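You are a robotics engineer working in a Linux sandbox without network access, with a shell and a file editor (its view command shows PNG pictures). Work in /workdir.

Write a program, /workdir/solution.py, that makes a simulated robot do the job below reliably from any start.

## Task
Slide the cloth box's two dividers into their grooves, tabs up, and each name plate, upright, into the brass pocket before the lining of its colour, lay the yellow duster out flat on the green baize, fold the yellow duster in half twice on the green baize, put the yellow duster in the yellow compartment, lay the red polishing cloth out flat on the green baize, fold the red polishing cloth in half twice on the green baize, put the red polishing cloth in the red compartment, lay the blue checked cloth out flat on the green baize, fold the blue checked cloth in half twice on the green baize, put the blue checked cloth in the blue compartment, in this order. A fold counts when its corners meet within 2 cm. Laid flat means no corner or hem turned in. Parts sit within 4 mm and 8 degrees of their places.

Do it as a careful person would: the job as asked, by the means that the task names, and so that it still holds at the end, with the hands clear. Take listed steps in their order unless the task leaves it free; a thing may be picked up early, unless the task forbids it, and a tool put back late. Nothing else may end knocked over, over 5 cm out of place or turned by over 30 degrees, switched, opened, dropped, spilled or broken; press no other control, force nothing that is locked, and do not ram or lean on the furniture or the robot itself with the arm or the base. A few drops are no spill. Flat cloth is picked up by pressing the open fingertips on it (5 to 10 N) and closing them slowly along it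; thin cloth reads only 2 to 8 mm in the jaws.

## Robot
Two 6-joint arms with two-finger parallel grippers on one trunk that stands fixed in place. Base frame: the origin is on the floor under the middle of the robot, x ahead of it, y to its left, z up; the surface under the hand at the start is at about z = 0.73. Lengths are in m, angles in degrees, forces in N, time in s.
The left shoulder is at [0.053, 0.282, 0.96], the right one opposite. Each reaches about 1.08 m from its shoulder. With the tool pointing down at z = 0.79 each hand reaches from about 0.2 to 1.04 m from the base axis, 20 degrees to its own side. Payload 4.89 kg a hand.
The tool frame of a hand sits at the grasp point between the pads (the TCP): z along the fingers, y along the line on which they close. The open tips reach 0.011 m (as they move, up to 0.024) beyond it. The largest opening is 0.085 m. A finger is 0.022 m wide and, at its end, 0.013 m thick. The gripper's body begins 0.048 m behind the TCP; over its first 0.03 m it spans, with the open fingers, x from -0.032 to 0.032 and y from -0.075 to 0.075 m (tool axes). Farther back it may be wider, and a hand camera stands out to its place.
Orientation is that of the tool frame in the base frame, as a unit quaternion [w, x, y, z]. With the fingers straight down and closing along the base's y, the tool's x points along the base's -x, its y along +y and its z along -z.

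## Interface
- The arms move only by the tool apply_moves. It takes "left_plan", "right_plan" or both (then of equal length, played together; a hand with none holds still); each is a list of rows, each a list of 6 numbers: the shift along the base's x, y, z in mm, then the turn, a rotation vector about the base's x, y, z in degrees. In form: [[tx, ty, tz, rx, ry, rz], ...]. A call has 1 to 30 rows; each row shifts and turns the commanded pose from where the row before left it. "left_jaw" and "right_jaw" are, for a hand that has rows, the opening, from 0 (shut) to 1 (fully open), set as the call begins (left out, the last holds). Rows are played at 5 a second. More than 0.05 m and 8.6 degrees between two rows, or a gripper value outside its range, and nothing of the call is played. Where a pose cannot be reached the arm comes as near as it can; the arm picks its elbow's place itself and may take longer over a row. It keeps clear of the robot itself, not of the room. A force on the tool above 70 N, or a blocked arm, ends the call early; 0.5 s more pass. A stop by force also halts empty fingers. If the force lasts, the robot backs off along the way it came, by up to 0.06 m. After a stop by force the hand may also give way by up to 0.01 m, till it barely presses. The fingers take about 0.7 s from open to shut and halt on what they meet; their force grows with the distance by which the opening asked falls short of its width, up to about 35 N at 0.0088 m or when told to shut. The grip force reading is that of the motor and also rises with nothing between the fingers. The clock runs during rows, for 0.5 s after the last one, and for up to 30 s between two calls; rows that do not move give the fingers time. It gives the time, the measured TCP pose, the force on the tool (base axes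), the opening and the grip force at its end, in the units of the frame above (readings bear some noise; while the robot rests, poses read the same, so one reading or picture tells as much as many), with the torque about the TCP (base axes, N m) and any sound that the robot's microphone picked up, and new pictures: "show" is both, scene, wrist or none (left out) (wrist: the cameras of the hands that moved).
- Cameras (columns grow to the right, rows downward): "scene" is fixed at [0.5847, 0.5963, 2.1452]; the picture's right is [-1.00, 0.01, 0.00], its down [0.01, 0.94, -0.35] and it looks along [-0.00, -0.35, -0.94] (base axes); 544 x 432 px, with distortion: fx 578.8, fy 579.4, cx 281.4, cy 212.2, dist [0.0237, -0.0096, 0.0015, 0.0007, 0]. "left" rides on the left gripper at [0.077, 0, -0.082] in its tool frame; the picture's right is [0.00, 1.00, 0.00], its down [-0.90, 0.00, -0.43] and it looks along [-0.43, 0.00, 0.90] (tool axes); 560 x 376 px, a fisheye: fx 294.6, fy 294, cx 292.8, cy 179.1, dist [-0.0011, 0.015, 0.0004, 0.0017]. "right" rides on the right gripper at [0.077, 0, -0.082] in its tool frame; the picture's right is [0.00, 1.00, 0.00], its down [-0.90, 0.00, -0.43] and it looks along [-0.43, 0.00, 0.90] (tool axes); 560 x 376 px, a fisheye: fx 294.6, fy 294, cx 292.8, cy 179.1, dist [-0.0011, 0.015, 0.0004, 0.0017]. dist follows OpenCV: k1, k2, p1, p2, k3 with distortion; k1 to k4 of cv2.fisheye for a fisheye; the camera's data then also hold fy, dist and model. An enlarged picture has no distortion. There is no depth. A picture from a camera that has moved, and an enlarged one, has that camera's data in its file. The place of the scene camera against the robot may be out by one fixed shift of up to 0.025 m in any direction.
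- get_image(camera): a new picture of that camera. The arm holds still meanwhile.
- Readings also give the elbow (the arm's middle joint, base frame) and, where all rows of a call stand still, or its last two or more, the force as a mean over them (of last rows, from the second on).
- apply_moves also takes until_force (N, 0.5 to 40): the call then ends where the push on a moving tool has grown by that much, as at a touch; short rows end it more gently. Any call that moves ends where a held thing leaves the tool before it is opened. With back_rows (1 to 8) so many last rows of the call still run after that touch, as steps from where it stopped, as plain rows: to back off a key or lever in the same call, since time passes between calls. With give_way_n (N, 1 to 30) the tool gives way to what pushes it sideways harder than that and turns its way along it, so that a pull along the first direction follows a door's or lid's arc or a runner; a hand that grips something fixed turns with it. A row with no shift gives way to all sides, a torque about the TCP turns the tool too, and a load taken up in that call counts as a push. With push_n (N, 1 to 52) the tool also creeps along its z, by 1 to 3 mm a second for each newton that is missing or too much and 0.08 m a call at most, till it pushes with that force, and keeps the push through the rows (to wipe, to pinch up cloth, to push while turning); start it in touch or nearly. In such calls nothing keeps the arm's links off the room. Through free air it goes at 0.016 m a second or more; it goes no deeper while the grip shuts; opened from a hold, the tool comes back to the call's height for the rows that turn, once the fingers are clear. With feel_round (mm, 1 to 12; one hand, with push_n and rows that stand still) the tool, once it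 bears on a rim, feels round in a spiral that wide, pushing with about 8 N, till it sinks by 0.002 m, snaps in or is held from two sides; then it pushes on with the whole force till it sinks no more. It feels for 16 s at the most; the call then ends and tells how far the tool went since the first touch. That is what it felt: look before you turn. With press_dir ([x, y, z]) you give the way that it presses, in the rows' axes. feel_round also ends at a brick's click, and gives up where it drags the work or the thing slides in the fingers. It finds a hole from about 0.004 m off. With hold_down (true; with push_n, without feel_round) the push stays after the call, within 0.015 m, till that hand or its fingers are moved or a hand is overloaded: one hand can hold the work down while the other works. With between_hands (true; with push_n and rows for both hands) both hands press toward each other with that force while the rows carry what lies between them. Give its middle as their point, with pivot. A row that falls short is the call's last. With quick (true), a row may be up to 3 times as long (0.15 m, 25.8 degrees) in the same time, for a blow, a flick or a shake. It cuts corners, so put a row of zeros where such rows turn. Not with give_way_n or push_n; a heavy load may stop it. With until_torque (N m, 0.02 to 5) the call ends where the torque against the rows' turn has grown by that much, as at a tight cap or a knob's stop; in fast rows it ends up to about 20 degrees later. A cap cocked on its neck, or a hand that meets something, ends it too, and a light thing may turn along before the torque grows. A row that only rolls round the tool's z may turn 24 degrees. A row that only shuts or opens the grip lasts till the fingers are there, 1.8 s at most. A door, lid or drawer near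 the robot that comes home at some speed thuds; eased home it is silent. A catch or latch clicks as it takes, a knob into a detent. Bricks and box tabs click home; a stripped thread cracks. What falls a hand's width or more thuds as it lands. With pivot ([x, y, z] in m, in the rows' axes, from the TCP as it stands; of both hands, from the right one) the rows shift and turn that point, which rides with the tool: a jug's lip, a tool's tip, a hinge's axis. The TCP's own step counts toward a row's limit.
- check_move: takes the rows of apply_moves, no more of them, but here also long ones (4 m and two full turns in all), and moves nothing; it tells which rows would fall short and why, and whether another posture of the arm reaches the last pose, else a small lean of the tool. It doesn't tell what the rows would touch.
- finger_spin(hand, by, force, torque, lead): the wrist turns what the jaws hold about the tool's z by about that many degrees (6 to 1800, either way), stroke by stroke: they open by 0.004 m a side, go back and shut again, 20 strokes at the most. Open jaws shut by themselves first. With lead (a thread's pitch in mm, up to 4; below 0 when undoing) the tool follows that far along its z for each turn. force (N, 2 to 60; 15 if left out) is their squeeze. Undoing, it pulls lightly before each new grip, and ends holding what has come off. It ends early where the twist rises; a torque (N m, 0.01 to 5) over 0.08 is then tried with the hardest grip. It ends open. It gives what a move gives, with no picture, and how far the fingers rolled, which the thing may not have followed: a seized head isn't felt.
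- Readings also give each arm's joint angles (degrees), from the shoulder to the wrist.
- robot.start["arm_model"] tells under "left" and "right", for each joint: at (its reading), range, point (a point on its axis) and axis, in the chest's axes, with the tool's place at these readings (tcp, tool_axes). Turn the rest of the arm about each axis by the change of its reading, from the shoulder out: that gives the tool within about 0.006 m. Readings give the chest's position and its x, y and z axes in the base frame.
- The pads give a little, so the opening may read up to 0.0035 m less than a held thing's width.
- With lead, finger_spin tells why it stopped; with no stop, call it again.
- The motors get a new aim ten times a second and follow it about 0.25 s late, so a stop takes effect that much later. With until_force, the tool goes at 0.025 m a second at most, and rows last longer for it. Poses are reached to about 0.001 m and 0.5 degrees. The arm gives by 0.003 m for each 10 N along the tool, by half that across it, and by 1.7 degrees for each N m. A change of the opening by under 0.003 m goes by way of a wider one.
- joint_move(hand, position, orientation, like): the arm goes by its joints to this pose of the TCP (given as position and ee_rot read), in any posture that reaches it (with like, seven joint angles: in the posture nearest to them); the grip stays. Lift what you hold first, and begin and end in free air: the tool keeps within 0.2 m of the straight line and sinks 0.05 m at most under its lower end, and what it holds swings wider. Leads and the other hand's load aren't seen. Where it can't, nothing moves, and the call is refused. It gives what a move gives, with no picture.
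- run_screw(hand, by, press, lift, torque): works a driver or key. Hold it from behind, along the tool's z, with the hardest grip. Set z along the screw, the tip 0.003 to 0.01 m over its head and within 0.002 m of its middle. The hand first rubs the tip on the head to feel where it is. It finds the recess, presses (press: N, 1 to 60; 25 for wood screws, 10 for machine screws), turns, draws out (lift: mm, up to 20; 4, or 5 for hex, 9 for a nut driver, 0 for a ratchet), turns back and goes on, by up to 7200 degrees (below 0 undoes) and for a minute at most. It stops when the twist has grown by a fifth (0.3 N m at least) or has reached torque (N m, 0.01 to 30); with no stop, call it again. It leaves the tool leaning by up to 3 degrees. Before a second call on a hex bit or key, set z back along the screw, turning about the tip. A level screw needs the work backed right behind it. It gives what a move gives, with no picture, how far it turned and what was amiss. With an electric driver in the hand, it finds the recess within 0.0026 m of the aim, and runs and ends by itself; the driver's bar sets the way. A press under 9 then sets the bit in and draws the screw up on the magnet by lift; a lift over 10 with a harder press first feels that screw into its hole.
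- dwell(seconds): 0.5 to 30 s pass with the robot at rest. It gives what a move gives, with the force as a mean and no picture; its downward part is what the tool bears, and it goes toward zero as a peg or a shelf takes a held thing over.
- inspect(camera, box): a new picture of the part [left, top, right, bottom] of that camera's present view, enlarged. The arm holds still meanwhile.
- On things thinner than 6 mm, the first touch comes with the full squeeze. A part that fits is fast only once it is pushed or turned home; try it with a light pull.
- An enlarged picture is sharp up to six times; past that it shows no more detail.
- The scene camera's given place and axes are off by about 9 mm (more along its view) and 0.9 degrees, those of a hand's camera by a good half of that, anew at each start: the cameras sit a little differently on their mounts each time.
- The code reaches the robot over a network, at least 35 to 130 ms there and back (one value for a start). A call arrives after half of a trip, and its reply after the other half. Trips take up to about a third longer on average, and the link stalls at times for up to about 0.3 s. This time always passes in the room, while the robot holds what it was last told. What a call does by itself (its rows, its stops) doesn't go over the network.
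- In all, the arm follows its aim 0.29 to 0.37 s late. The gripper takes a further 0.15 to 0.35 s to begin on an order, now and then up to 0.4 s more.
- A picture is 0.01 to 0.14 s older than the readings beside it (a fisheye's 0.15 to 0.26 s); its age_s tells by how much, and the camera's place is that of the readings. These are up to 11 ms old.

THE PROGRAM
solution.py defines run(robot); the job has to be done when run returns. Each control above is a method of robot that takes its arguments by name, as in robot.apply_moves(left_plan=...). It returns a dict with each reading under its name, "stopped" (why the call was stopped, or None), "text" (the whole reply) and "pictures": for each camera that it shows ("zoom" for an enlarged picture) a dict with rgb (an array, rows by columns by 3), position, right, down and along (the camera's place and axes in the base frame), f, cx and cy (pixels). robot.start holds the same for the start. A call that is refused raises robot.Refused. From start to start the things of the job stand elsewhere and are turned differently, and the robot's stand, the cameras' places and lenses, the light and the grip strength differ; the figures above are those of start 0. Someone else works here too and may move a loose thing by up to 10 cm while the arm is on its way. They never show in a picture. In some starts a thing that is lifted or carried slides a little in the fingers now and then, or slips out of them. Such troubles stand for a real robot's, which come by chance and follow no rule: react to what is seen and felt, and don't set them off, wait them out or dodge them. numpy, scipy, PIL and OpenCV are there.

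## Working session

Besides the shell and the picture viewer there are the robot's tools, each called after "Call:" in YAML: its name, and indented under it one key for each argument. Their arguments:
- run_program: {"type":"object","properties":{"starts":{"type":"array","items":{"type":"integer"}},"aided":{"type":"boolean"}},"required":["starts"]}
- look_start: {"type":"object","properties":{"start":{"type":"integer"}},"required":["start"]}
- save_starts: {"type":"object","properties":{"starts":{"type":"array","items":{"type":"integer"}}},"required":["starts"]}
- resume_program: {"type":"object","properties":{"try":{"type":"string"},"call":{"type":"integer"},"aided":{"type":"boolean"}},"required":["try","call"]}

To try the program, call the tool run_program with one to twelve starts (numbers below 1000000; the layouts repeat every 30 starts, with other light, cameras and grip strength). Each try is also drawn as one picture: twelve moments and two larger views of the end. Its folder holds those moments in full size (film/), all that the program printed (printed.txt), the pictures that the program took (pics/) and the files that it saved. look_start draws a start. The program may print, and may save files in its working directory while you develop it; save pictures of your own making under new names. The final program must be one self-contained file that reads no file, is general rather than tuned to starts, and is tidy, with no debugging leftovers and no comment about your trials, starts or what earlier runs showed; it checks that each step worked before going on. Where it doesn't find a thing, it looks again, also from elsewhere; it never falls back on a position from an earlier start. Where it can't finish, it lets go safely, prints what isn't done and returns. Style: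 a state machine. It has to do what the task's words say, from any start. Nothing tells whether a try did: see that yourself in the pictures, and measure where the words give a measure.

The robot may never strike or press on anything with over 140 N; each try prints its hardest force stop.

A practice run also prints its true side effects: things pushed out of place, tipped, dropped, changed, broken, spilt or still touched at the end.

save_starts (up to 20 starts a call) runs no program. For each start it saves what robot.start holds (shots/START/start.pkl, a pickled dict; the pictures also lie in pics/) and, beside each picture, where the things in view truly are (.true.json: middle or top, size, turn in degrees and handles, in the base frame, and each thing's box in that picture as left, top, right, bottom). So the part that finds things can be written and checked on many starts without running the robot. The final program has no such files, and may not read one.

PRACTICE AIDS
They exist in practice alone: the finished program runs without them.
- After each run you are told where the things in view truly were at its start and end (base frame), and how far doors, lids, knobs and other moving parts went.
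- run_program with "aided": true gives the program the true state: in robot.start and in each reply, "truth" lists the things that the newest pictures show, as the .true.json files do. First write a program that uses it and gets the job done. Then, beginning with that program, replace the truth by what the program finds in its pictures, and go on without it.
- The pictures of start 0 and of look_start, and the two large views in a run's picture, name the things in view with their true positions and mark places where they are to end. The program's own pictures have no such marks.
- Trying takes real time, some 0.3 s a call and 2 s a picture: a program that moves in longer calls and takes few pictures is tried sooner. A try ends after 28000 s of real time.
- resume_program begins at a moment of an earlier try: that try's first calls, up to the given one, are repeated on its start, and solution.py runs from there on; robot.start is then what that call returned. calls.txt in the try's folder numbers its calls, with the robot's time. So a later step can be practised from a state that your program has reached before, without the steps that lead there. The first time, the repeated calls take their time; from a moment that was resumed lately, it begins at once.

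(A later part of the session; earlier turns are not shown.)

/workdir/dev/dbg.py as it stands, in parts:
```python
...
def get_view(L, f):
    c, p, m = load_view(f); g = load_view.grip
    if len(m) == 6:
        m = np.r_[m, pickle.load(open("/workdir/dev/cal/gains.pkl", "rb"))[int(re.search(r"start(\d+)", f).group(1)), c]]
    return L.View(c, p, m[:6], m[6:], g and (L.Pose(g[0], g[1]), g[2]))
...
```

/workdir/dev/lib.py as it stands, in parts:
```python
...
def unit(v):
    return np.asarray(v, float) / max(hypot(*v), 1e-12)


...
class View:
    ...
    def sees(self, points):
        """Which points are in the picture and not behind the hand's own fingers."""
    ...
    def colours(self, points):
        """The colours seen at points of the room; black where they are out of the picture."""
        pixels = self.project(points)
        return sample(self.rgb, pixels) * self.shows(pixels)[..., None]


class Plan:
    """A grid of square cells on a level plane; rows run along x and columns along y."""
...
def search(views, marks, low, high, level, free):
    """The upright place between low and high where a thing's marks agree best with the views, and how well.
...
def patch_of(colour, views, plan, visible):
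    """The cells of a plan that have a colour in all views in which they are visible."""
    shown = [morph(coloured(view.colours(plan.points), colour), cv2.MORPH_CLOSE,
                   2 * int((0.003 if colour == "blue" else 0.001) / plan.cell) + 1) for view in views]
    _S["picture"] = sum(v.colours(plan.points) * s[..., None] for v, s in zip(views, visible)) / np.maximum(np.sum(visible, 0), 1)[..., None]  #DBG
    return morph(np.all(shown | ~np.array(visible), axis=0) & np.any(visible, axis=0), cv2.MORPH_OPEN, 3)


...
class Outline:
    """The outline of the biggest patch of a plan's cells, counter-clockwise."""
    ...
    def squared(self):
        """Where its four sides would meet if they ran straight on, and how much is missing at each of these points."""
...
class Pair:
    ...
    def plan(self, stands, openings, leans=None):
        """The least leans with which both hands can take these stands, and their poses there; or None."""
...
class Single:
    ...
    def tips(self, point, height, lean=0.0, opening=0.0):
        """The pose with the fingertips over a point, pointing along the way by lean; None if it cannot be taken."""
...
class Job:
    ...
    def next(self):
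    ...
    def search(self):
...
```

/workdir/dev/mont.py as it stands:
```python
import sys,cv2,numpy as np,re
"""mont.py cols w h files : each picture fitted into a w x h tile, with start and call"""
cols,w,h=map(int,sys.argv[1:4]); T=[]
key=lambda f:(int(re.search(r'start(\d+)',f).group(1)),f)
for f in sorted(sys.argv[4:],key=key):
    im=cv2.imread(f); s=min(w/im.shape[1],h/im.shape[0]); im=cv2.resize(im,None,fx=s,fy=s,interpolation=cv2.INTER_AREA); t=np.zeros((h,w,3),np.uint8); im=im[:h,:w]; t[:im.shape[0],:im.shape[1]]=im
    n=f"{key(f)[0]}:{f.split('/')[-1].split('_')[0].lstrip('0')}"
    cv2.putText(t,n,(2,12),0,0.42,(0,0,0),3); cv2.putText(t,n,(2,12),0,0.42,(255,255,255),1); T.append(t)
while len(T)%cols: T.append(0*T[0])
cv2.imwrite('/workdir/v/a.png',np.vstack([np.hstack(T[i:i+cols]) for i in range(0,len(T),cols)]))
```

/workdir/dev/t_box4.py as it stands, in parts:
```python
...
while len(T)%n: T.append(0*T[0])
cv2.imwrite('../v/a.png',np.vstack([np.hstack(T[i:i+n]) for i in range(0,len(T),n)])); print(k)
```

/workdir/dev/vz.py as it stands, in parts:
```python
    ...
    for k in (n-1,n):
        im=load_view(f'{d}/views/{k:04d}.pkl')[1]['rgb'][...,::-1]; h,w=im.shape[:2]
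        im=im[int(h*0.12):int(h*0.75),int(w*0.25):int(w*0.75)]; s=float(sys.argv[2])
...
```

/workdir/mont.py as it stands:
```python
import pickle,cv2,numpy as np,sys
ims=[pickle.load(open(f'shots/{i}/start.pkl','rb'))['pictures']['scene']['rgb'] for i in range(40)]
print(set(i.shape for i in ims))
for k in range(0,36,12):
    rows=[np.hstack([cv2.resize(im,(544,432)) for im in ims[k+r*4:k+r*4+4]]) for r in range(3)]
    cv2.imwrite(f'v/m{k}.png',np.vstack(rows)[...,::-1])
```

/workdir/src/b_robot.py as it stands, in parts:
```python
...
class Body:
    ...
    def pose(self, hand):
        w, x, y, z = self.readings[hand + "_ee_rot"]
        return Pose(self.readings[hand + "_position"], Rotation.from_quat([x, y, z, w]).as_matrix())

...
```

View /workdir/v/a.png

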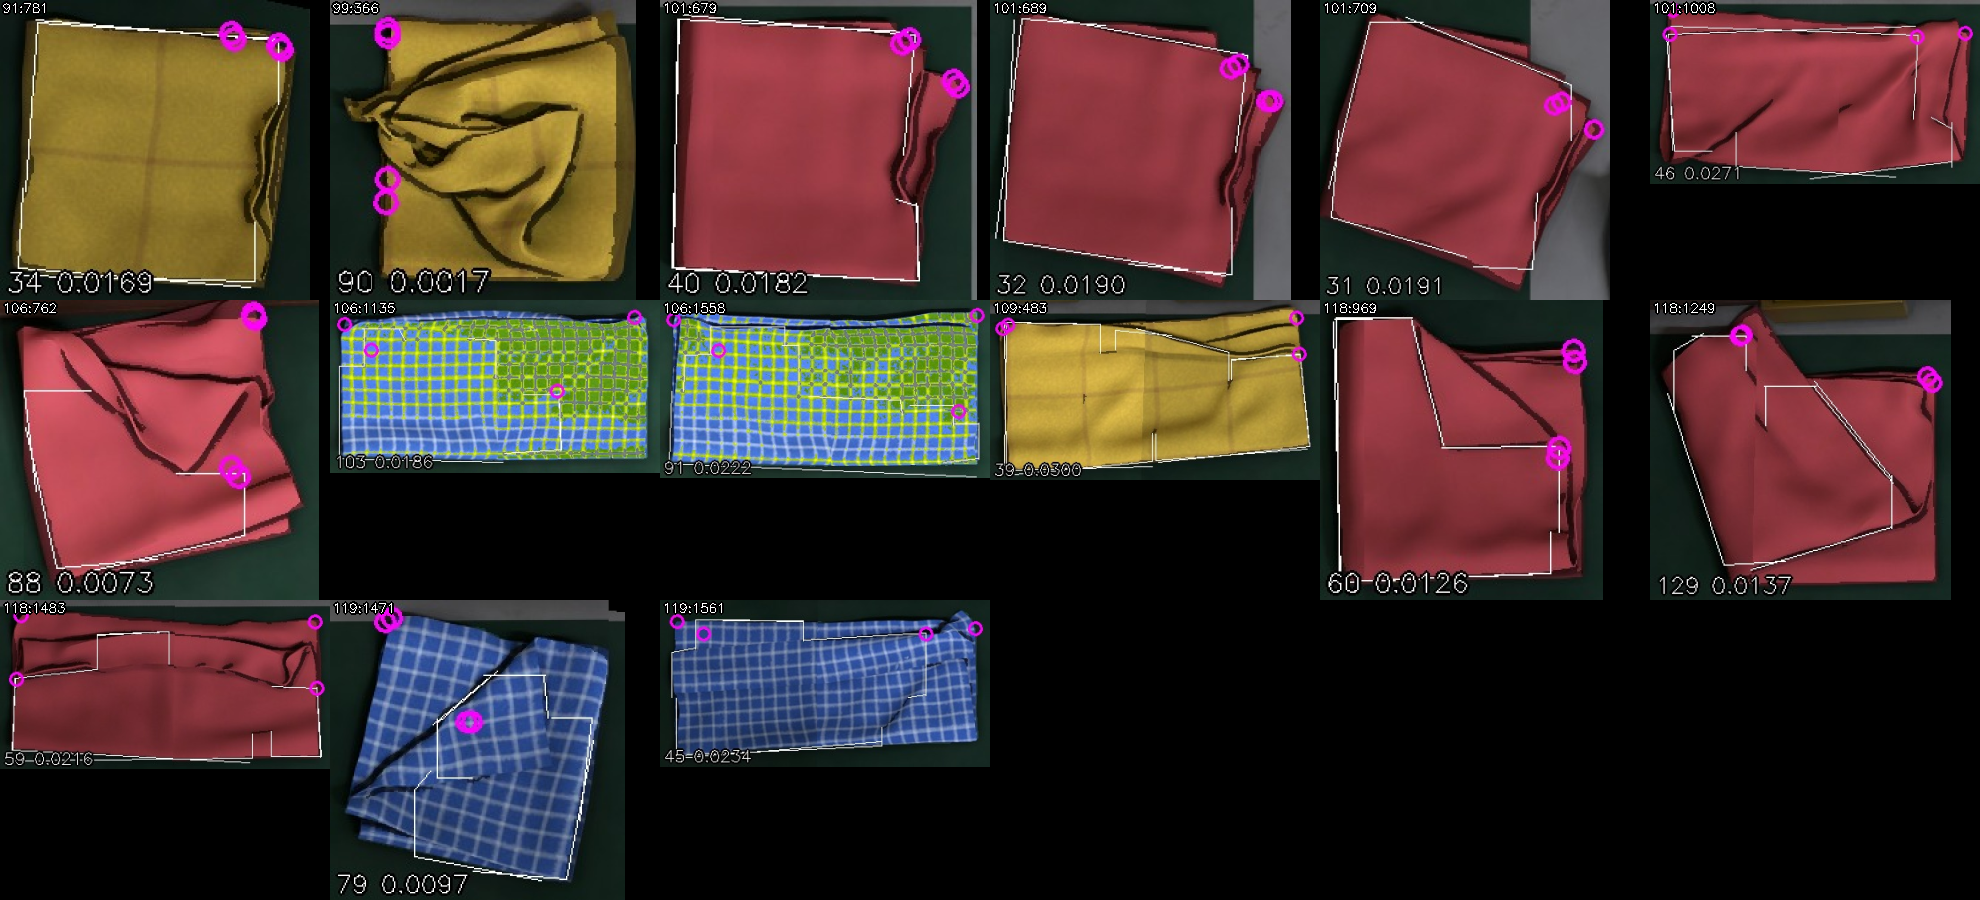

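```bash
cd /workdir; cat src/e_outline.py; grep -n -A32 "^def balanced" src/a_geometry.py; grep -n -A30 "^def coloured" src/a_geometry.py
```

```text
# ---------------------------------------------------------------- a cloth's outline

# Weights of red, green and blue that give a cloth's shading without its pattern.
PLAIN = {"yellow": (1, 0, 0), "red": (1, 0, 0), "blue": (-0.48, 0, 1)}

Corner = namedtuple("Corner", "tip legs angle blunt")


def patch_of(colour, views, plan, visible):
    """The cells of a plan that have a colour in all views in which they are visible."""
    shown = [morph(coloured(view.colours(plan.points), colour), cv2.MORPH_CLOSE,
                   2 * int((0.003 if colour == "blue" else 0.001) / plan.cell) + 1) for view in views]
    _S["picture"] = sum(v.colours(plan.points) * s[..., None] for v, s in zip(views, visible)) / np.maximum(np.sum(visible, 0), 1)[..., None]  #DBG
    return morph(np.all(shown | ~np.array(visible), axis=0) & np.any(visible, axis=0), cv2.MORPH_OPEN, 3)


def hem_lines(view, colour, plan):
    """The cells of a plan that lie in a thin dark line, as along the edge of a layer of cloth."""
    light = np.log(np.maximum(view.colours(plan.points) @ np.float32(PLAIN[colour]), 0) + 5)
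    depth = cv2.morphologyEx(cv2.GaussianBlur(light, (0, 0), 0.6), cv2.MORPH_BLACKHAT, np.ones((5, 5), np.uint8))
    offsets = np.indices((11, 11)).T - 5
    strokes = [np.maximum(1 - np.abs(offsets @ toward(angle)), 0) for angle in range(0, 180, 15)]
    lasting = np.max([cv2.filter2D(depth, -1, stroke / stroke.sum()) for stroke in strokes], axis=0)
    noise = np.median(lasting[coloured(view.colours(plan.points), colour)])
    return without_specks((np.minimum(lasting, depth) > 0.035 + noise) & view.sees(plan.points), 16)


def top_layer(views, colour, whole):
    """The outline of the uppermost layer of a folded cloth: what its middle is joined to without a hem between."""
    plan = Plan(whole.points.min(0) - 0.01, whole.points.max(0) + 0.01, whole.plan.points[0, 0, 2], 0.0008)
    nearest = np.argmin([np.linalg.norm(plan.points - view.pose.p, axis=-1) for view in views], axis=0)
    smooth = plan.region(whole.points) & ~np.choose(nearest, [hem_lines(view, colour, plan) for view in views])
    core = biggest_patch(cv2.erode(smooth.astype(np.uint8), np.ones((37, 37), np.uint8), borderValue=0))
    _S["picture"] = np.choose(nearest[..., None], [v.colours(plan.points) for v in views]) * (0.5 + 0.5 * smooth[..., None])  #DBG
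    return Outline(cv2.dilate(core.astype(np.uint8), np.ones((41, 41), np.uint8)), plan)


class Outline:
    """The outline of the biggest patch of a plan's cells, counter-clockwise."""

    def __init__(self, mask, plan):
        self.picture = _S["picture"]  #DBG
        contours, _ = cv2.findContours(biggest_patch(mask).astype(np.uint8), cv2.RETR_EXTERNAL, cv2.CHAIN_APPROX_NONE)
        if not contours:
            raise Astray("the cloth is not where it was looked for")
        self.plan, self.points = plan, plan.place(contours[0][:, 0])
        x, y = self.points.T
        area = np.sum(x * np.roll(y, -1) - y * np.roll(x, -1)) / 2
        self.points, self.area = self.points[::1 if area > 0 else -1], abs(area)
        self.mask = plan.region(self.points)
        rows, columns = np.nonzero(self.mask)
        self.middle = plan.place([columns.mean(), rows.mean()])
        self.corners = self.find_corners() if self.area > 0.002 else []

    def cut_off(self, views):
        """Whether it may go on beyond what the views or the plan take in."""
        unseen = ~np.any([view.sees(self.plan.points) for view in views], axis=0)
        unseen[[0, -1]] = unseen[:, [0, -1]] = True
        return np.sum(morph(unseen, cv2.MORPH_DILATE, 5) & self.mask) * self.plan.cell > 0.05

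    def covers(self, points):
        return sample(self.mask.astype(np.float32), self.plan.pixel(points)) > 0.5

    def gap(self, point):
        return np.linalg.norm(self.points - point, axis=1).min()

    def within(self, point):
        """The point itself if it is covered, else the nearest one that is."""
        return point if self.covers(point) else self.points[np.argmin(np.linalg.norm(self.points - point, axis=1))]

    def leg(self, index, sense):
        """The straight stretch that leaves the outline's point: a point of it, its way and its length."""
        run = np.roll(self.points, -index, axis=0)
        run = np.vstack([run[:1], run[:0:-1]]) if sense < 0 else run
        first = int(0.008 / self.plan.cell)
        last = first + 4
        while last < len(run) // 2:
            chord = run[last] - run[first]
            if np.abs((run[first:last] - run[first]) @ across(unit(chord))).max() > 0.002 + 0.02 * np.linalg.norm(chord):
                break
            last += 2
        part = run[first:min(last - 3, first + int(0.07 / self.plan.cell))]
        way = np.linalg.svd(part - part.mean(0))[2][0]
        return part.mean(0), way * np.sign(way @ (run[last] - run[0])), np.linalg.norm(run[last - 2] - run[0])

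    def find_corners(self):
        """The outline's convex bends, each with the two straight legs that meet in it."""
        arm = int(0.02 / self.plan.cell)
        before = self.points - np.roll(self.points, arm, axis=0)
        after = np.roll(self.points, -arm, axis=0) - self.points
        bend = np.degrees(np.arctan2(before[:, 0] * after[:, 1] - before[:, 1] * after[:, 0], np.sum(before * after, 1)))
        corners = []
        while bend.max() > 40:
            index = int(np.argmax(bend))
            bend[np.arange(index - arm, index + arm + 1) % len(bend)] = 0
            (p, u, a), (q, v, b) = self.leg(index, 1), self.leg(index, -1)
            angle = np.degrees(np.arccos(np.clip(u @ v, -1, 1)))
            tip = p + u * ((q - p) @ across(v)) / (u @ across(v)) if abs(u @ across(v)) > 0.76 else self.points[index]
            corners.append(Corner(tip, ((u, a), (v, b)), angle, self.gap(tip)))
        return corners

    def frame(self):
        """The corners of the smallest rectangle round it: near right, far right, far left, near left."""
        box = cv2.boxPoints(cv2.minAreaRect((self.points * 1000).astype(np.float32))).astype(float) / 1000
        return np.array(sorted(box, key=lambda p: heading(p - box.mean(0))))

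    def size(self):
        """The width and the length of its frame."""
        return sorted(np.linalg.norm(a - b) for a, b in sides(self.frame())[:2])

    def corner_near(self, point, within=0.035):
        near = [corner for corner in self.corners if np.linalg.norm(corner.tip - point) < within]
        return min(near, key=lambda corner: np.linalg.norm(corner.tip - point), default=None)

    def quadrilateral(self):
        """Its four outermost points, in the order of frame."""
        frame = self.frame()
        return np.array([self.points[np.argmax(self.points @ unit(p - frame.mean(0)))] for p in frame])

    def squared(self):
        """Where its four sides would meet if they ran straight on, and how much is missing at each of these points."""
        frame, tips = self.frame(), []
        for before, point, after in zip(np.roll(frame, 1, axis=0), frame, np.roll(frame, -1, axis=0)):
            axes = np.array([unit(after - point), unit(before - point)])
            outermost = self.points[np.argmin(self.points @ axes.sum(axis=0))]
            local = (self.points - outermost) @ axes.T
            lines = []
            for along, depth in (local.T, local.T[::-1]):
                near = (along > 0.022) & (along < 0.065) & (depth < 0.6 * along)
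                slope = np.clip(np.polyfit(along[near], depth[near], 1)[0], -0.1, 0.1) if near.sum() > 20 else 0.0
                lines.append((slope, np.median((depth - slope * along)[near]) if near.any() else 0.0))
            (a, b), (c, d) = lines
            tips.append(outermost + np.linalg.solve([[-a, 1], [1, -c]], [b, d]) @ axes)
        return np.array(tips), np.array([np.linalg.norm(tip - self.within(tip)) for tip in tips])

    def own_corners(self):
        """Where the cloth's corners lie if what is missing at each is turned in."""
        tips, missing = self.squared()
        return np.array([tip + unit(self.middle - tip) * max(gap, 2 * gap - 0.005) for tip, gap in zip(tips, missing)])

    def ends(self):
        """The middles of its two short sides, if it is oblong."""
        a, b, c, _ = frame = self.frame()
        return self.edge_middles(unit(max(b - a, c - b, key=np.linalg.norm)), frame.mean(0))

    def edge_middles(self, way, middle):
        """Where a line through middle enters and leaves it, moved sideways to the middle of those edges."""
        found = []
        for out in (-way, way):
            along, aside = (self.points - middle) @ out, (self.points - middle) @ across(way)
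            depth = np.median(along[(along > 0) & (np.abs(aside) < 0.02)])
            band = aside[(along > depth - 0.045) & (along < depth - 0.02)]
            found.append(middle + out * depth + across(way) * (np.percentile(band, 15) + np.percentile(band, 85)) / 2)
        return found

    def peaks(self, way):
        """The points at which it juts out along a way farther than on either side of them."""
        reach = gaussian_filter1d(self.points @ way, 1.5, mode="wrap")
        first = np.argmin(reach)
        return np.roll(self.points, -first, axis=0)[find_peaks(np.roll(reach, -first), prominence=0.002)[0]]

    def straying(self, polygon):
        """How far each of its points is from the sides of a polygon."""
        contour = (polygon * 1000).astype(np.float32)
        return np.abs([cv2.pointPolygonTest(contour, tuple(p), True) for p in self.points * 1000]) / 1000
140:def balanced(rgb, gain):
141-    """A picture with its colours scaled by gain; what is burnt out stays white."""
142-    glare = np.clip((rgb.min(axis=-1, keepdims=True) - 215.0) / 35, 0, 1)
143-    return (rgb * (gain + glare * (1 - gain))).astype(np.float32)
144-
145-
146-class View:
147-    """A picture with its camera.
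148-
149-    mount corrects the camera's given place and gain its colours; grip is the pose and the
150-    opening of the hand that carries it.
151-    """
152-
153-    def __init__(self, camera, picture, mount=np.zeros(6), gain=1.0, grip=None):
154-        self.camera, self.grip = camera, grip
155-        self.rgb = balanced(picture["rgb"], gain)
156-        self.size = np.array(self.rgb.shape[1::-1])
157-        axes = np.column_stack([picture["right"], picture["down"], picture["along"]])
158-        self.given = Pose(picture["position"], Rotation.from_matrix(axes).as_matrix())
159-        self.focal = np.array([picture["f"], picture.get("fy", picture["f"])])
160-        self.centre = np.array([picture["cx"], picture["cy"]]) - 0.5
161-        self.model = picture.get("model")
162-        self.dist = picture.get("dist")
163-        self.pose = self.given.nudged(mount)
164-        self.grain = max(1.0, self.focal[0] / 600)
165-
166-    def project(self, points, pose=None):
167-        c = (pose or self.pose).inverse()(points)
168-        if self.model == "fisheye":
169-            r = np.maximum(np.hypot(c[..., 0], c[..., 1]), 1e-9)
170-            angle = np.arctan2(r, c[..., 2])
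171-            xy = c[..., :2] * (self._bent(np.minimum(angle, 1.5)) / r)[..., None]
172-        else:
264:def coloured(rgb, colour):
265-    """Which of the samples have the named colour; "pale" is the table top or a label."""
266-    hue, saturation, value = hue_saturation_value(rgb)
267-    if colour == "pale":
268-        return (saturation < 0.33) & (value > 0.27)
269-    middle, spread, least = HUES[colour]
270-    return (np.abs(wrap(hue - middle)) < spread) & (saturation > least) & (value > 0.08)
271-
272-
273-def biggest_patch(mask):
274-    count, labels, stats, _ = cv2.connectedComponentsWithStats(mask.astype(np.uint8))
275-    if count < 2:
276-        return np.zeros(mask.shape, bool)
277-    return labels == 1 + np.argmax(stats[1:, cv2.CC_STAT_AREA])
278-
279-
280-def without_specks(mask, least):
281-    _, labels, stats, _ = cv2.connectedComponentsWithStats(mask.astype(np.uint8))
282-    return (labels > 0) & (stats[labels, cv2.CC_STAT_AREA] >= least)
283-
284-
285-def morph(mask, how, size):
286-    disc = cv2.getStructuringElement(cv2.MORPH_ELLIPSE, (size, size))
287-    return cv2.morphologyEx(mask.astype(np.uint8), how, disc) > 0
288-
289-
290-Edge = namedtuple("Edge", "a b test hull", defaults=[None])
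291-Fit = namedtuple("Fit", "numbers place found expected")
292-
293-
294-def between(left, right):
```

```bash
cd /workdir; sel(){ for f in runs/036_start$1/dbg/*.jpg; do b=$(basename $f); n=$((10#${b:0:4})); if [ $n -ge $2 ] && [ $n -le $3 ]; then echo $f; fi; done; }; grep -n "FLAT\|STATE FETCH" runs/036_start97/log.txt runs/036_start93/log.txt runs/036_start119/log.txt runs/036_start118/log.txt runs/036_start114/log.txt | cut -c1-70 | sed 's/runs.036_start//; s/log.txt:[0-9]*://' | tr '\n' ';'; python3 dev/mont.py 10 200 170 $(sel 97 660 1470 | head -50) $(sel 93 750 1340 | head -40)
```

```text
97/[c178 t287 r347] STATE FETCH yellow duste;97/[c201 t324 r399] STATE FETCH yellow duste;97/[c551 t935 r1666] FLAT ['leg', 'span', 's;97/[c654 t1091 r1976] STATE FETCH yellow dus;97/[c1444 t2412 r4450] FLAT ['leg', 'span',;97/[c1527 t2542 r4753] STATE FETCH red poli;93/[c163 t268 r303] STATE FETCH yellow duste;93/[c229 t386 r550] FLAT ['span', 'hem', 'co;93/[c306 t520 r865] STATE FETCH yellow duste;93/[c365 t616 r1112] FLAT ['span', 'hem', 'c;93/[c441 t750 r1382] STATE FETCH yellow dust;93/[c671 t1130 r2066] FLAT ['span', 'hem', ';93/[c748 t1258 r2311] STATE FETCH yellow du;93/[c1334 t2224 r3907] FLAT ['span', 'hem',;93/[c1408 t2351 r4323] STATE FETCH red poli;93/[c1491 t2501 r4683] FLAT ['span', 'leg',;93/[c1778 t2916 r5444] STATE FETCH red poli;119/[c272 t499 r624] STATE FETCH yellow dust;119/[c358 t639 r941] FLAT ['span', 'hem', 'c;119/[c466 t804 r1316] STATE FETCH red polish;119/[c518 t888 r1498] FLAT ['leg', 'hem'];119/[c585 t1001 r1733] STATE FETCH red polis;119/[c1127 t1874 r3338] FLAT ['leg', 'hem',;119/[c1295 t2114 r3887] STATE FETCH blue ch;119/[c1417 t2323 r4504] FLAT ['span', 'span;119/[c1471 t2396 r4717] STATE FETCH blue ch;119/[c1539 t2515 r4998] FLAT ['span',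 'span;118/[c163 t243 r301] STATE FETCH yellow dust;118/[c686 t1109 r2106] FLAT ['span', 'hem', ;118/[c771 t1228 r2359] STATE FETCH red poli;118/[c904 t1445 r2796] FLAT ['span', 'span';118/[c969 t1531 r2972] STATE FETCH red poli;118/[c1208 t1918 r3787] FLAT ['span', 'span;118/[c1249 t1974 r3915] STATE FETCH red pol;118/[c1463 t2312 r4766] FLAT ['span', 'span;114/[c163 t235 r282] STATE FETCH yellow dust;114/[c280 t434 r818] FLAT ['hem', 'leg', 'sp;114/[c351 t544 r1094] STATE FETCH red polish;114/[c402 t629 r1275] FLAT ['leg', 'hem'];114/[c475 t735 r1499] STATE FETCH blue check;
```

View /workdir/v/a.png

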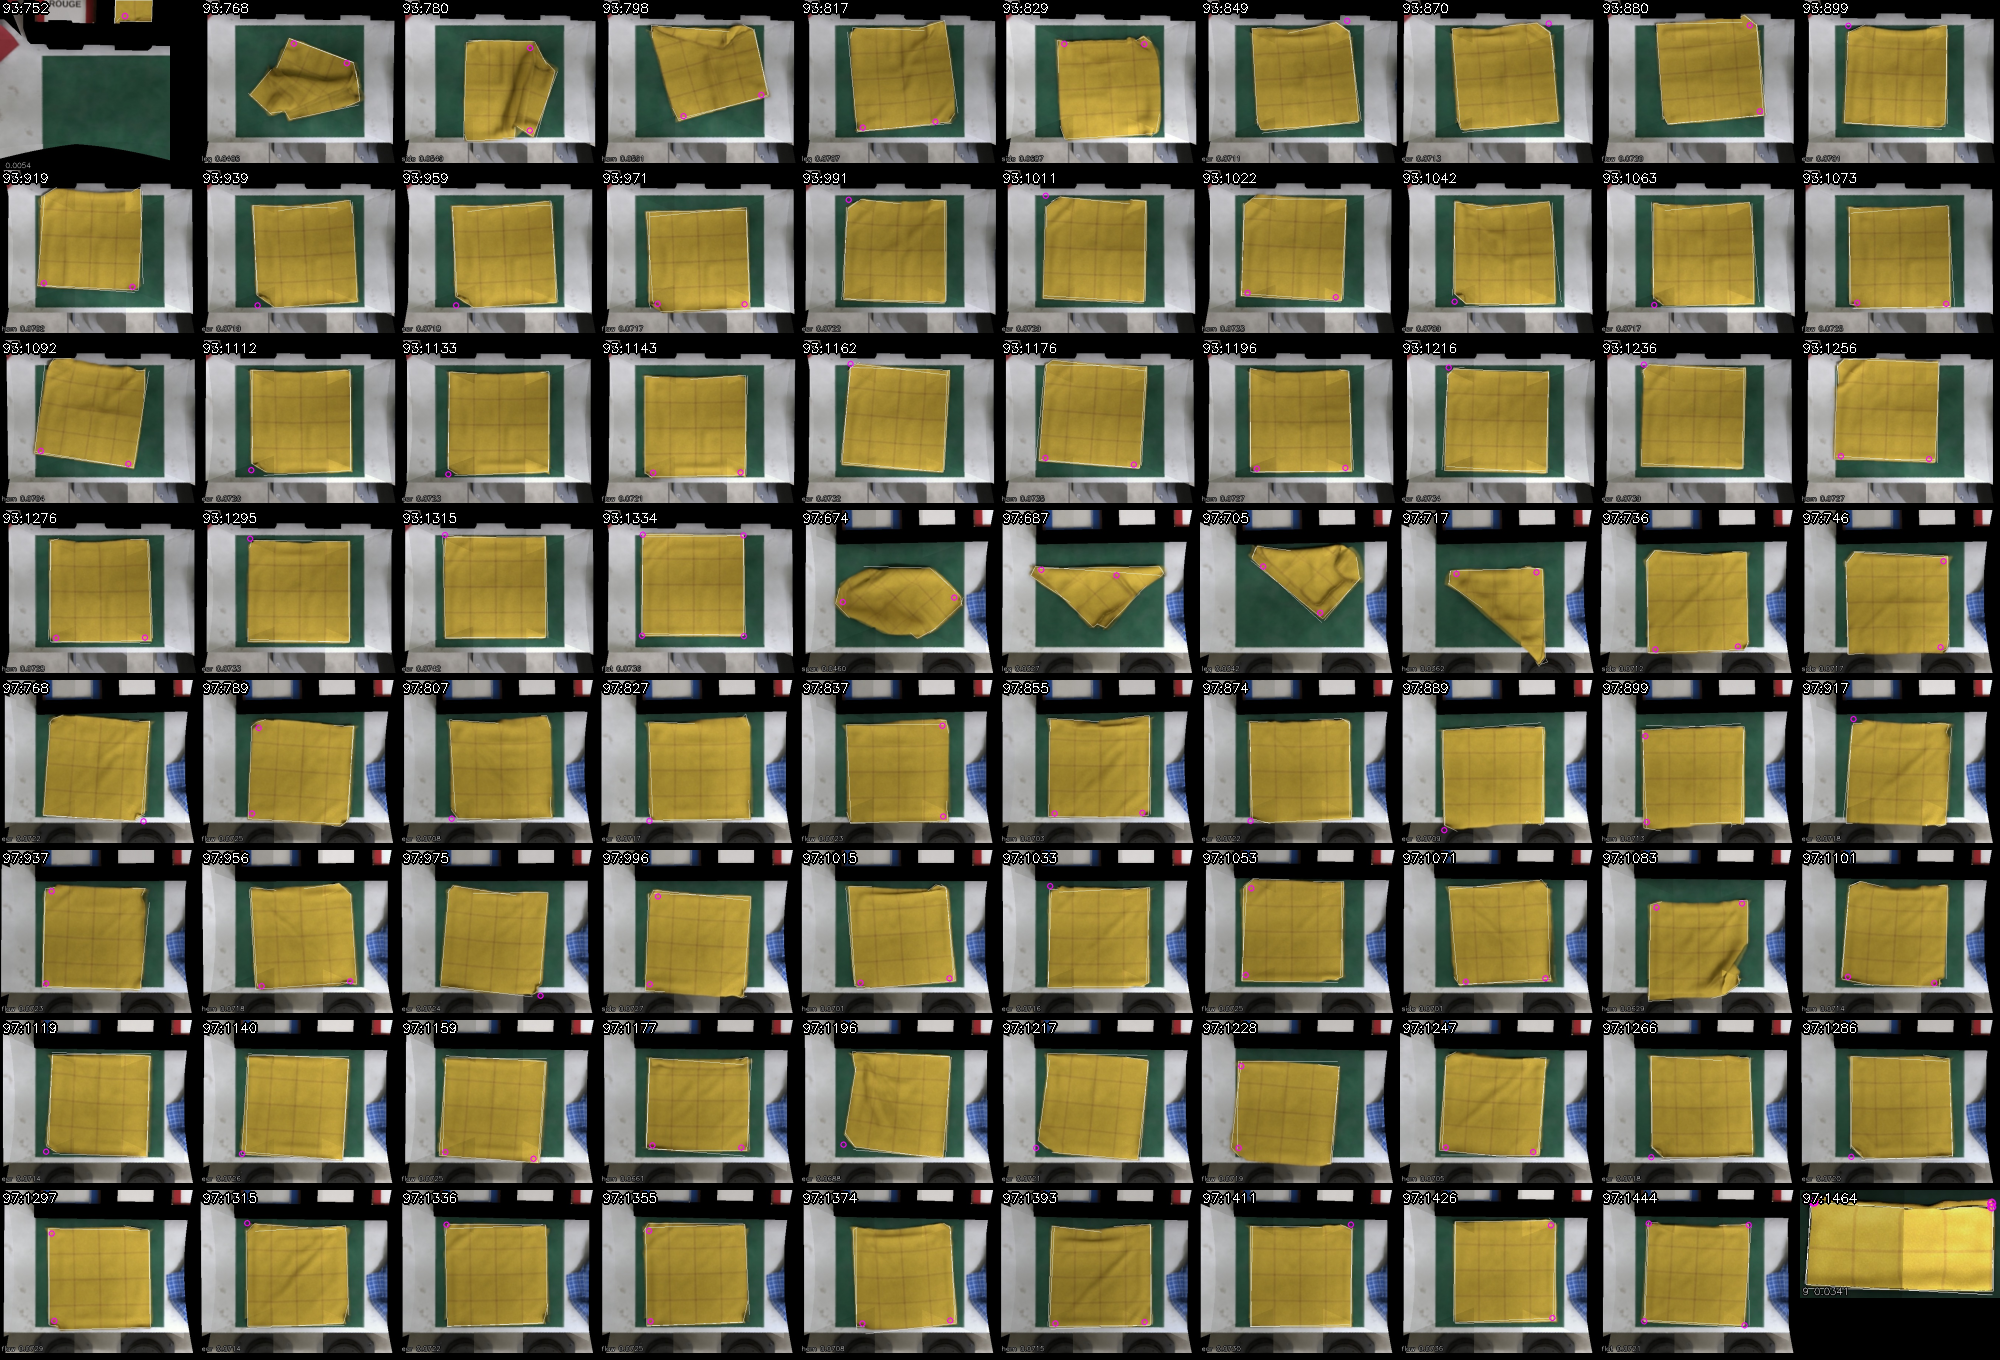

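```bash
cd /workdir/dev; cat > t_knot2.py <<'E'
import sys,re,glob; import lib as L; from dbg import *
L._S['off']=True
T=[]; px=int(sys.argv[1])
for spec in sys.argv[2:]:
    run,s,lo,hi=spec.split(':'); d=f'../runs/{run}_start{s}'; lines=open(d+'/log.txt').read().split('\n'); looks=[]; col=None
    for i,l in enumerate(lines):
        m=re.match(r'\[c(\d+) .*?\] +(look|STATE|open\?|table) (\S+) ?(\S*)',l)
        if not m: continue
        c=int(m.group(1))
        if m.group(2)=='table': mid=np.array(re.search(r'table \[(.*?)\]',l).group(1).split(),float)
        elif m.group(2)=='look': looks.append(c)
        elif m.group(2)=='STATE': col=m.group(4)
        elif int(lo)<=c<=int(hi) and float(m.group(3))>0.062:
            nxt=next((re.search(r'\] (hold \w+|ear|FLAT)',x).group(1) for x in lines[i:i+30] if re.search(r'\] (hold \w+|ear|FLAT)',x)),'')
            V=[get_view(L,f'{d}/views/{k:04d}.pkl') for k in looks[-2:]]; plan=L.Plan(mid-(0.2,0.24),mid+(0.2,0.24),0.732,0.001)
            o=L.Outline(L.patch_of(col,V,plan,[v.sees(plan.points) for v in V]),plan); tips,miss=o.squared(); k=np.argmax(miss); tip=tips[k]
            ctr=tip+L.unit(o.middle-tip)*0.03; v=min(V,key=lambda v:np.linalg.norm(v.pose.p[:2]-tip)); p=L.Plan(ctr-0.04,ctr+0.04,0.732,0.08/px)
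            im=v.colours(p.points); im=np.ascontiguousarray(np.uint8(255*(im/np.percentile(im.max(-1),99)).clip(0,1)**1.2)[::-1,::-1,::-1])
            cv2.putText(im,f'{s}:{c} {miss[k]*1000:.0f} {nxt.replace("hold ","")}',(2,12),0,0.42,(255,255,255),1); T.append(im)
n=2000//px
while len(T)%n: T.append(0*T[0])
cv2.imwrite('../v/a.png',np.vstack([np.hstack(T[i:i+n]) for i in range(0,len(T),n)]))
E
python3 t_knot2.py 165 036:93:810:1340 036:97:730:1450 036:119:760:1130
```

```text
(no output)
```

View /workdir/v/a.png

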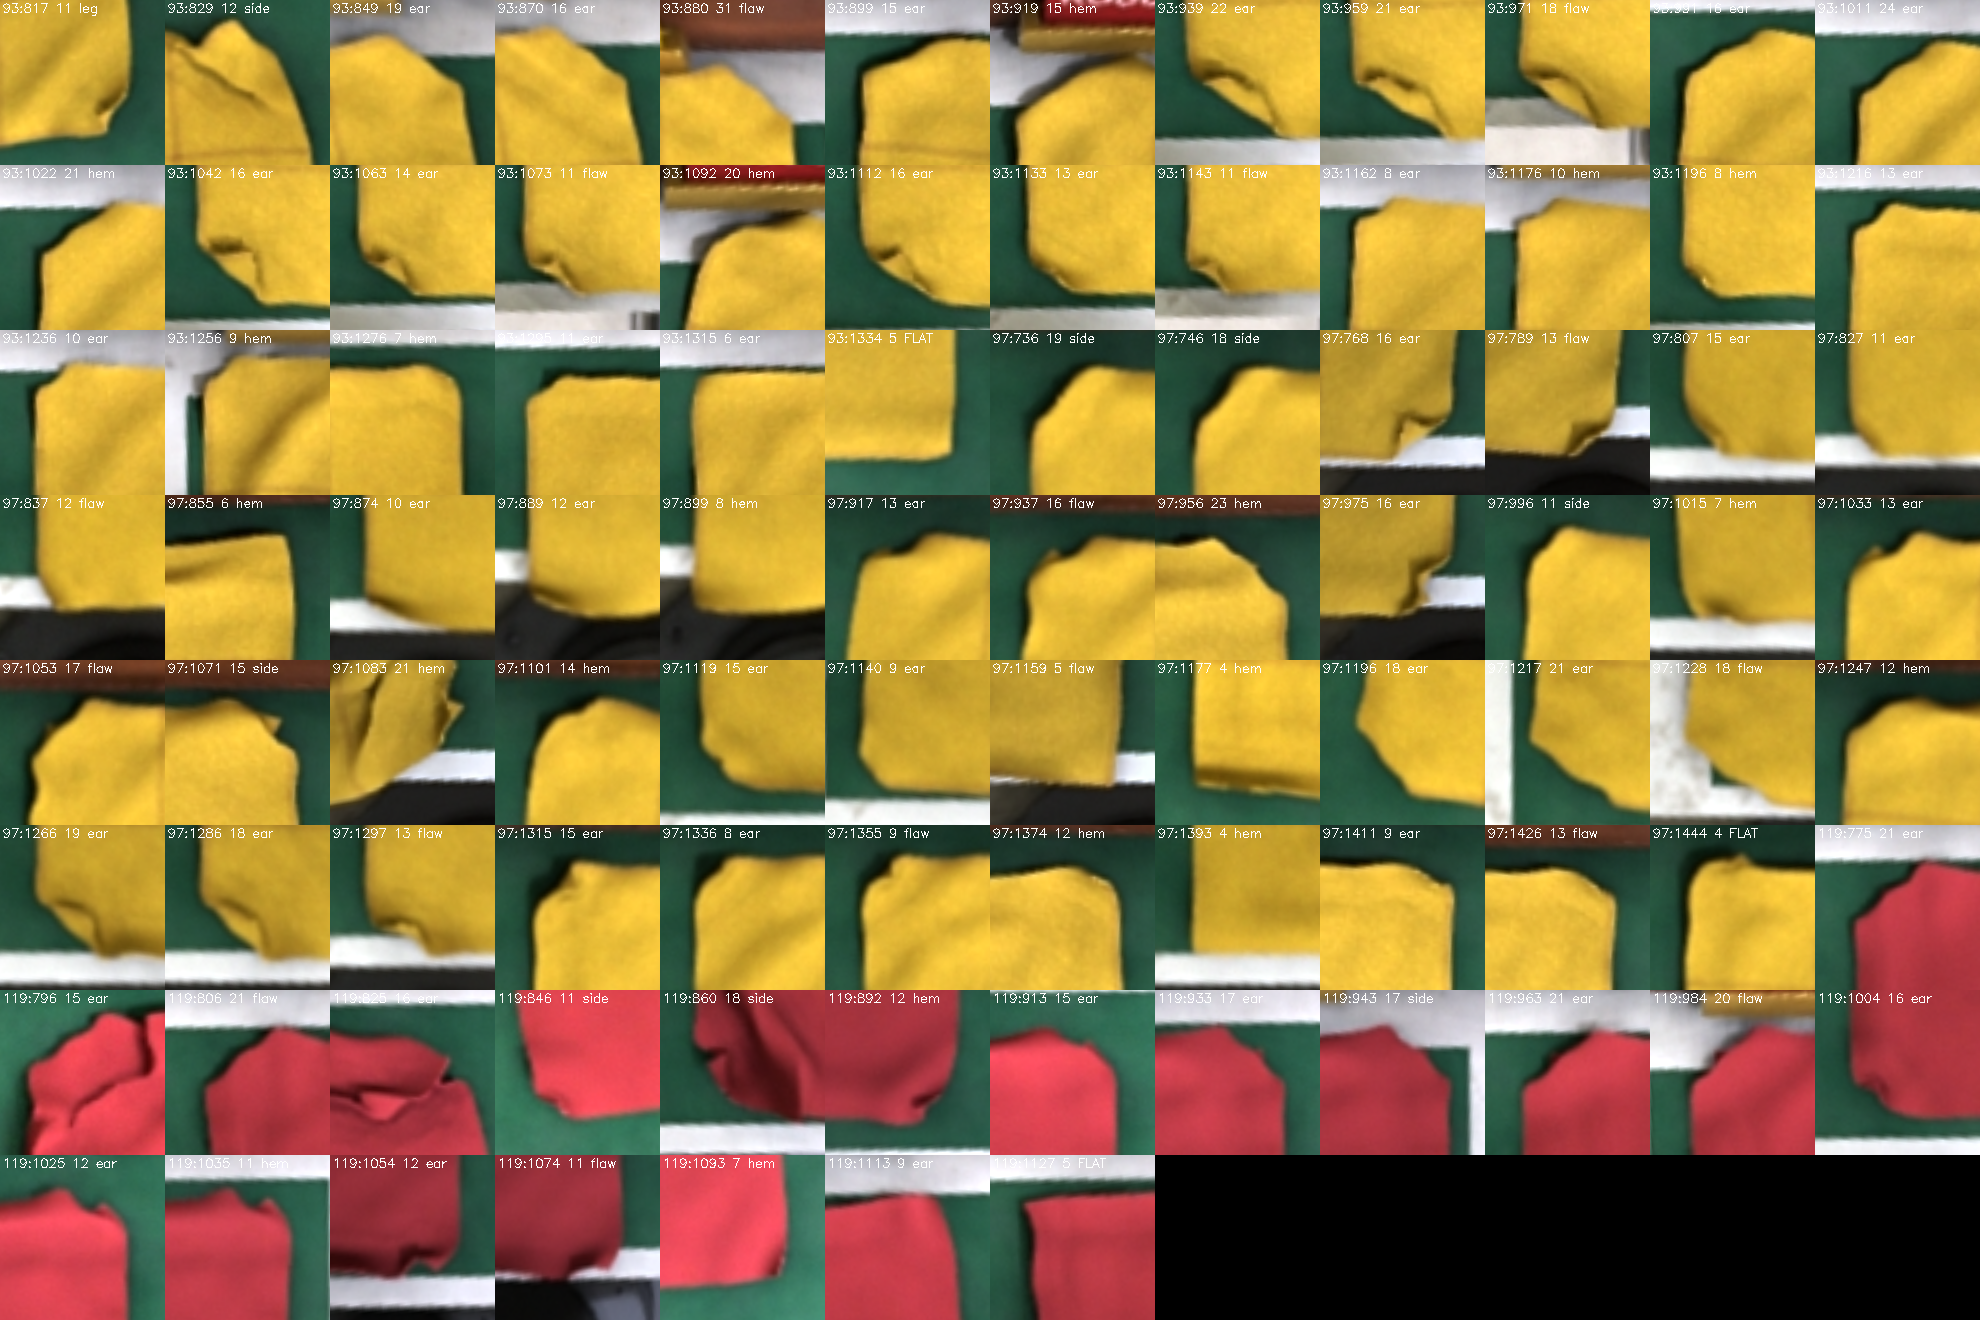

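```bash
cd /workdir; python3 - <<'E'
import glob,re,numpy as np
for f in sorted(glob.glob('runs/036_*/log.txt')):
    s=f.split('start')[1].split('/')[0]; st=None
    for l in open(f):
        m=re.match(r'\[c(\d+) t(\d+) r\d+\] (.*)',l)
        if not m: continue
        x=m.group(3)
        if x.startswith('STATE'): st=x.split()[1]; col=x.split()[2][0] if len(x.split())>2 else ''
        if x.startswith('STATE STOW'): grips=[]; stop=''
        if x.startswith('STATE FOLD_TWICE'): g2=[]; n2=0
        if x.startswith('GAP2'): n2+=1
        if x.startswith('fold two'): w=re.search(r'\[(.*?)\]',x).group(1).split()
        if x.startswith('grip scoop'): (grips if st=='STOW' else g2).append(round(float(x.split()[2])*1000,1))
        if st=='STOW' and 'stopped' in x: stop='STOP'
        if x.startswith('carry'):
            a=re.findall(r'\[(.*?)\]',x); lean=np.array(a[0].split(','),float); oc=np.array(a[1].split(),float); hand=x.split()[1][0]
        if x.startswith('GAP3'): print(s,m.group(1),col,hand,'lean',np.round(lean[:2]).astype(int),'F' if oc[1]*-float(w[1])>0 else '-','L' if oc[1]>0 else 'R','strip',g2,'mends',n2-1,'grip',grips,stop,'gap',round(float(x.split()[1])*1000))
E
python3 dev/t_box4.py 2>/dev/null; cd dev; python3 t_box4.py 1 19 330 -19 036
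```

```text
101 301 y l lean [  0 -16] - R strip [3.3] mends 1 grip [7.9]  gap 46
101 527 y l lean [  0 -24] - R strip [5.0] mends 1 grip [7.8]  gap 7
101 863 r l lean [  0 -24] - R strip [6.8] mends 1 grip [3.5]  gap 26
101 1164 r l lean [  0 -24] - R strip [10.5, 3.4] mends 1 grip [7.5]  gap 8
106 324 y r lean [0 0] - R strip [6.9] mends 1 grip [5.4]  gap 56
106 661 y r lean [0 0] - R strip [9.0, 3.1] mends 2 grip [7.7]  gap 10
106 965 r r lean [0 0] - R strip [6.8] mends 1 grip [6.0]  gap 8
109 769 y r lean [  0 -16] - R strip [2.3] mends 1 grip [6.7]  gap 18
109 939 r l lean [  0 -16] - R strip [5.3] mends 1 grip [4.2]  gap 6
114 351 y r lean [  0 -16] - L strip [4.5] mends 1 grip [7.2]  gap 5
114 475 r l lean [  0 -24] - R strip [6.2] mends 1 grip [5.0]  gap 6
116 344 y r lean [ -1 -16] - R strip [8.6, 2.6] mends 1 grip [7.3]  gap 31
116 512 y r lean [ -1 -16] - R strip [6.1] mends 2 grip [7.1]  gap 46
116 669 y r lean [ -1 -16] - R strip [6.4] mends 0 grip [8.5]  gap 27
116 852 y r lean [ -1 -16] - R strip [5.8] mends 2 grip [6.9]  gap 8
116 1209 r r lean [ -1 -16] - R strip [6.1] mends 1 grip [4.9]  gap 45
116 1354 b r lean [ 0 -8] - R strip [4.2] mends 1 grip [4.0]  gap 23
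118 771 y l lean [ 1 -8] - R strip [6.6] mends 1 grip [4.2]  gap 16
119 466 y l lean [  0 -16] - R strip [8.6, 10.8, 4.7] mends 1 grip [8.6]  gap 12
119 582 r r lean [  0 -24] - L strip [6.7] mends 0 grip [6.9]  gap 21
119 1295 r l lean [  0 -24] - R strip [9.9, 9.2, 3.4] mends 3 grip [7.7]  gap 12
91 335 y r lean [  0 -24] - R strip [6.4] mends 0 grip [9.6, 6.7]  gap 34
91 520 y r lean [  0 -24] - R strip [10.8, 4.8] mends 1 grip [3.8]  gap 54
91 938 y r lean [  0 -24] - R strip [3.7] mends 1 grip [7.1]  gap 24
91 1238 y r lean [  0 -24] - R strip [6.3] mends 1 grip [3.9]  gap 52
91 1596 r r lean [  0 -24] - R strip [5.2] mends 1 grip [4.3]  gap 6
93 303 y l lean [  0 -16] - L strip [4.8] mends 1 grip [7.3]  gap 30
93 438 y l lean [  0 -16] - L strip [5.9] mends 1 grip [8.9]  gap 25
93 745 y l lean [  0 -16] - L strip [4.7] mends 1 grip [7.5]  gap 25
93 1408 y l lean [  0 -24] - L strip [5.8] mends 1 grip [5.9]  gap 10
94 382 y r lean [  0 -16] - L strip [3.1] mends 1 grip [10.6, 9.8, 5.1]  gap 67
94 572 y r lean [  0 -16] - L strip [3.0] mends 2 grip [5.0]  gap 60
94 769 y r lean [  0 -16] - L strip [6.4] mends 0 grip [7.5]  gap 29
94 998 y r lean [  0 -16] - L strip [9.8, 3.1] mends 1 grip [11.2, 4.7]  gap 5
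94 1139 r l lean [ -1 -24] - L strip [9.0, 5.8] mends 1 grip [7.9]  gap 48
94 1382 r l lean [ -1 -24] - L strip [6.3] mends 1 grip [6.6]  gap 23
94 1588 b r lean [  0 -16] - L strip [3.9] mends 1 grip [4.3]  gap 11
97 651 y r lean [ 0 -8] - L strip [4.2] mends 2 grip [8.2]  gap 21
97 1527 y r lean [ 0 -8] - L strip [6.0] mends 1 grip [7.3]  gap 75
99 689 y r lean [  0 -24] - L strip [6.4] mends 2 grip [10.8, 9.2, 4.1]  gap 44
99 945 y r lean [  0 -24] - L strip [2.6] mends 0 grip [10.0, 8.9]  gap 11
99 1073 r r lean [  0 -24] - L strip [3.9] mends 1 grip [7.8]  gap 10
99 1225 b r lean [  0 -24] - L strip [2.9] mends 1 grip [11.8, 6.8]  gap 27
99 1451 b r lean [  0 -24] - R strip [2.8] mends 0 grip [2.4]  gap 30
18
```

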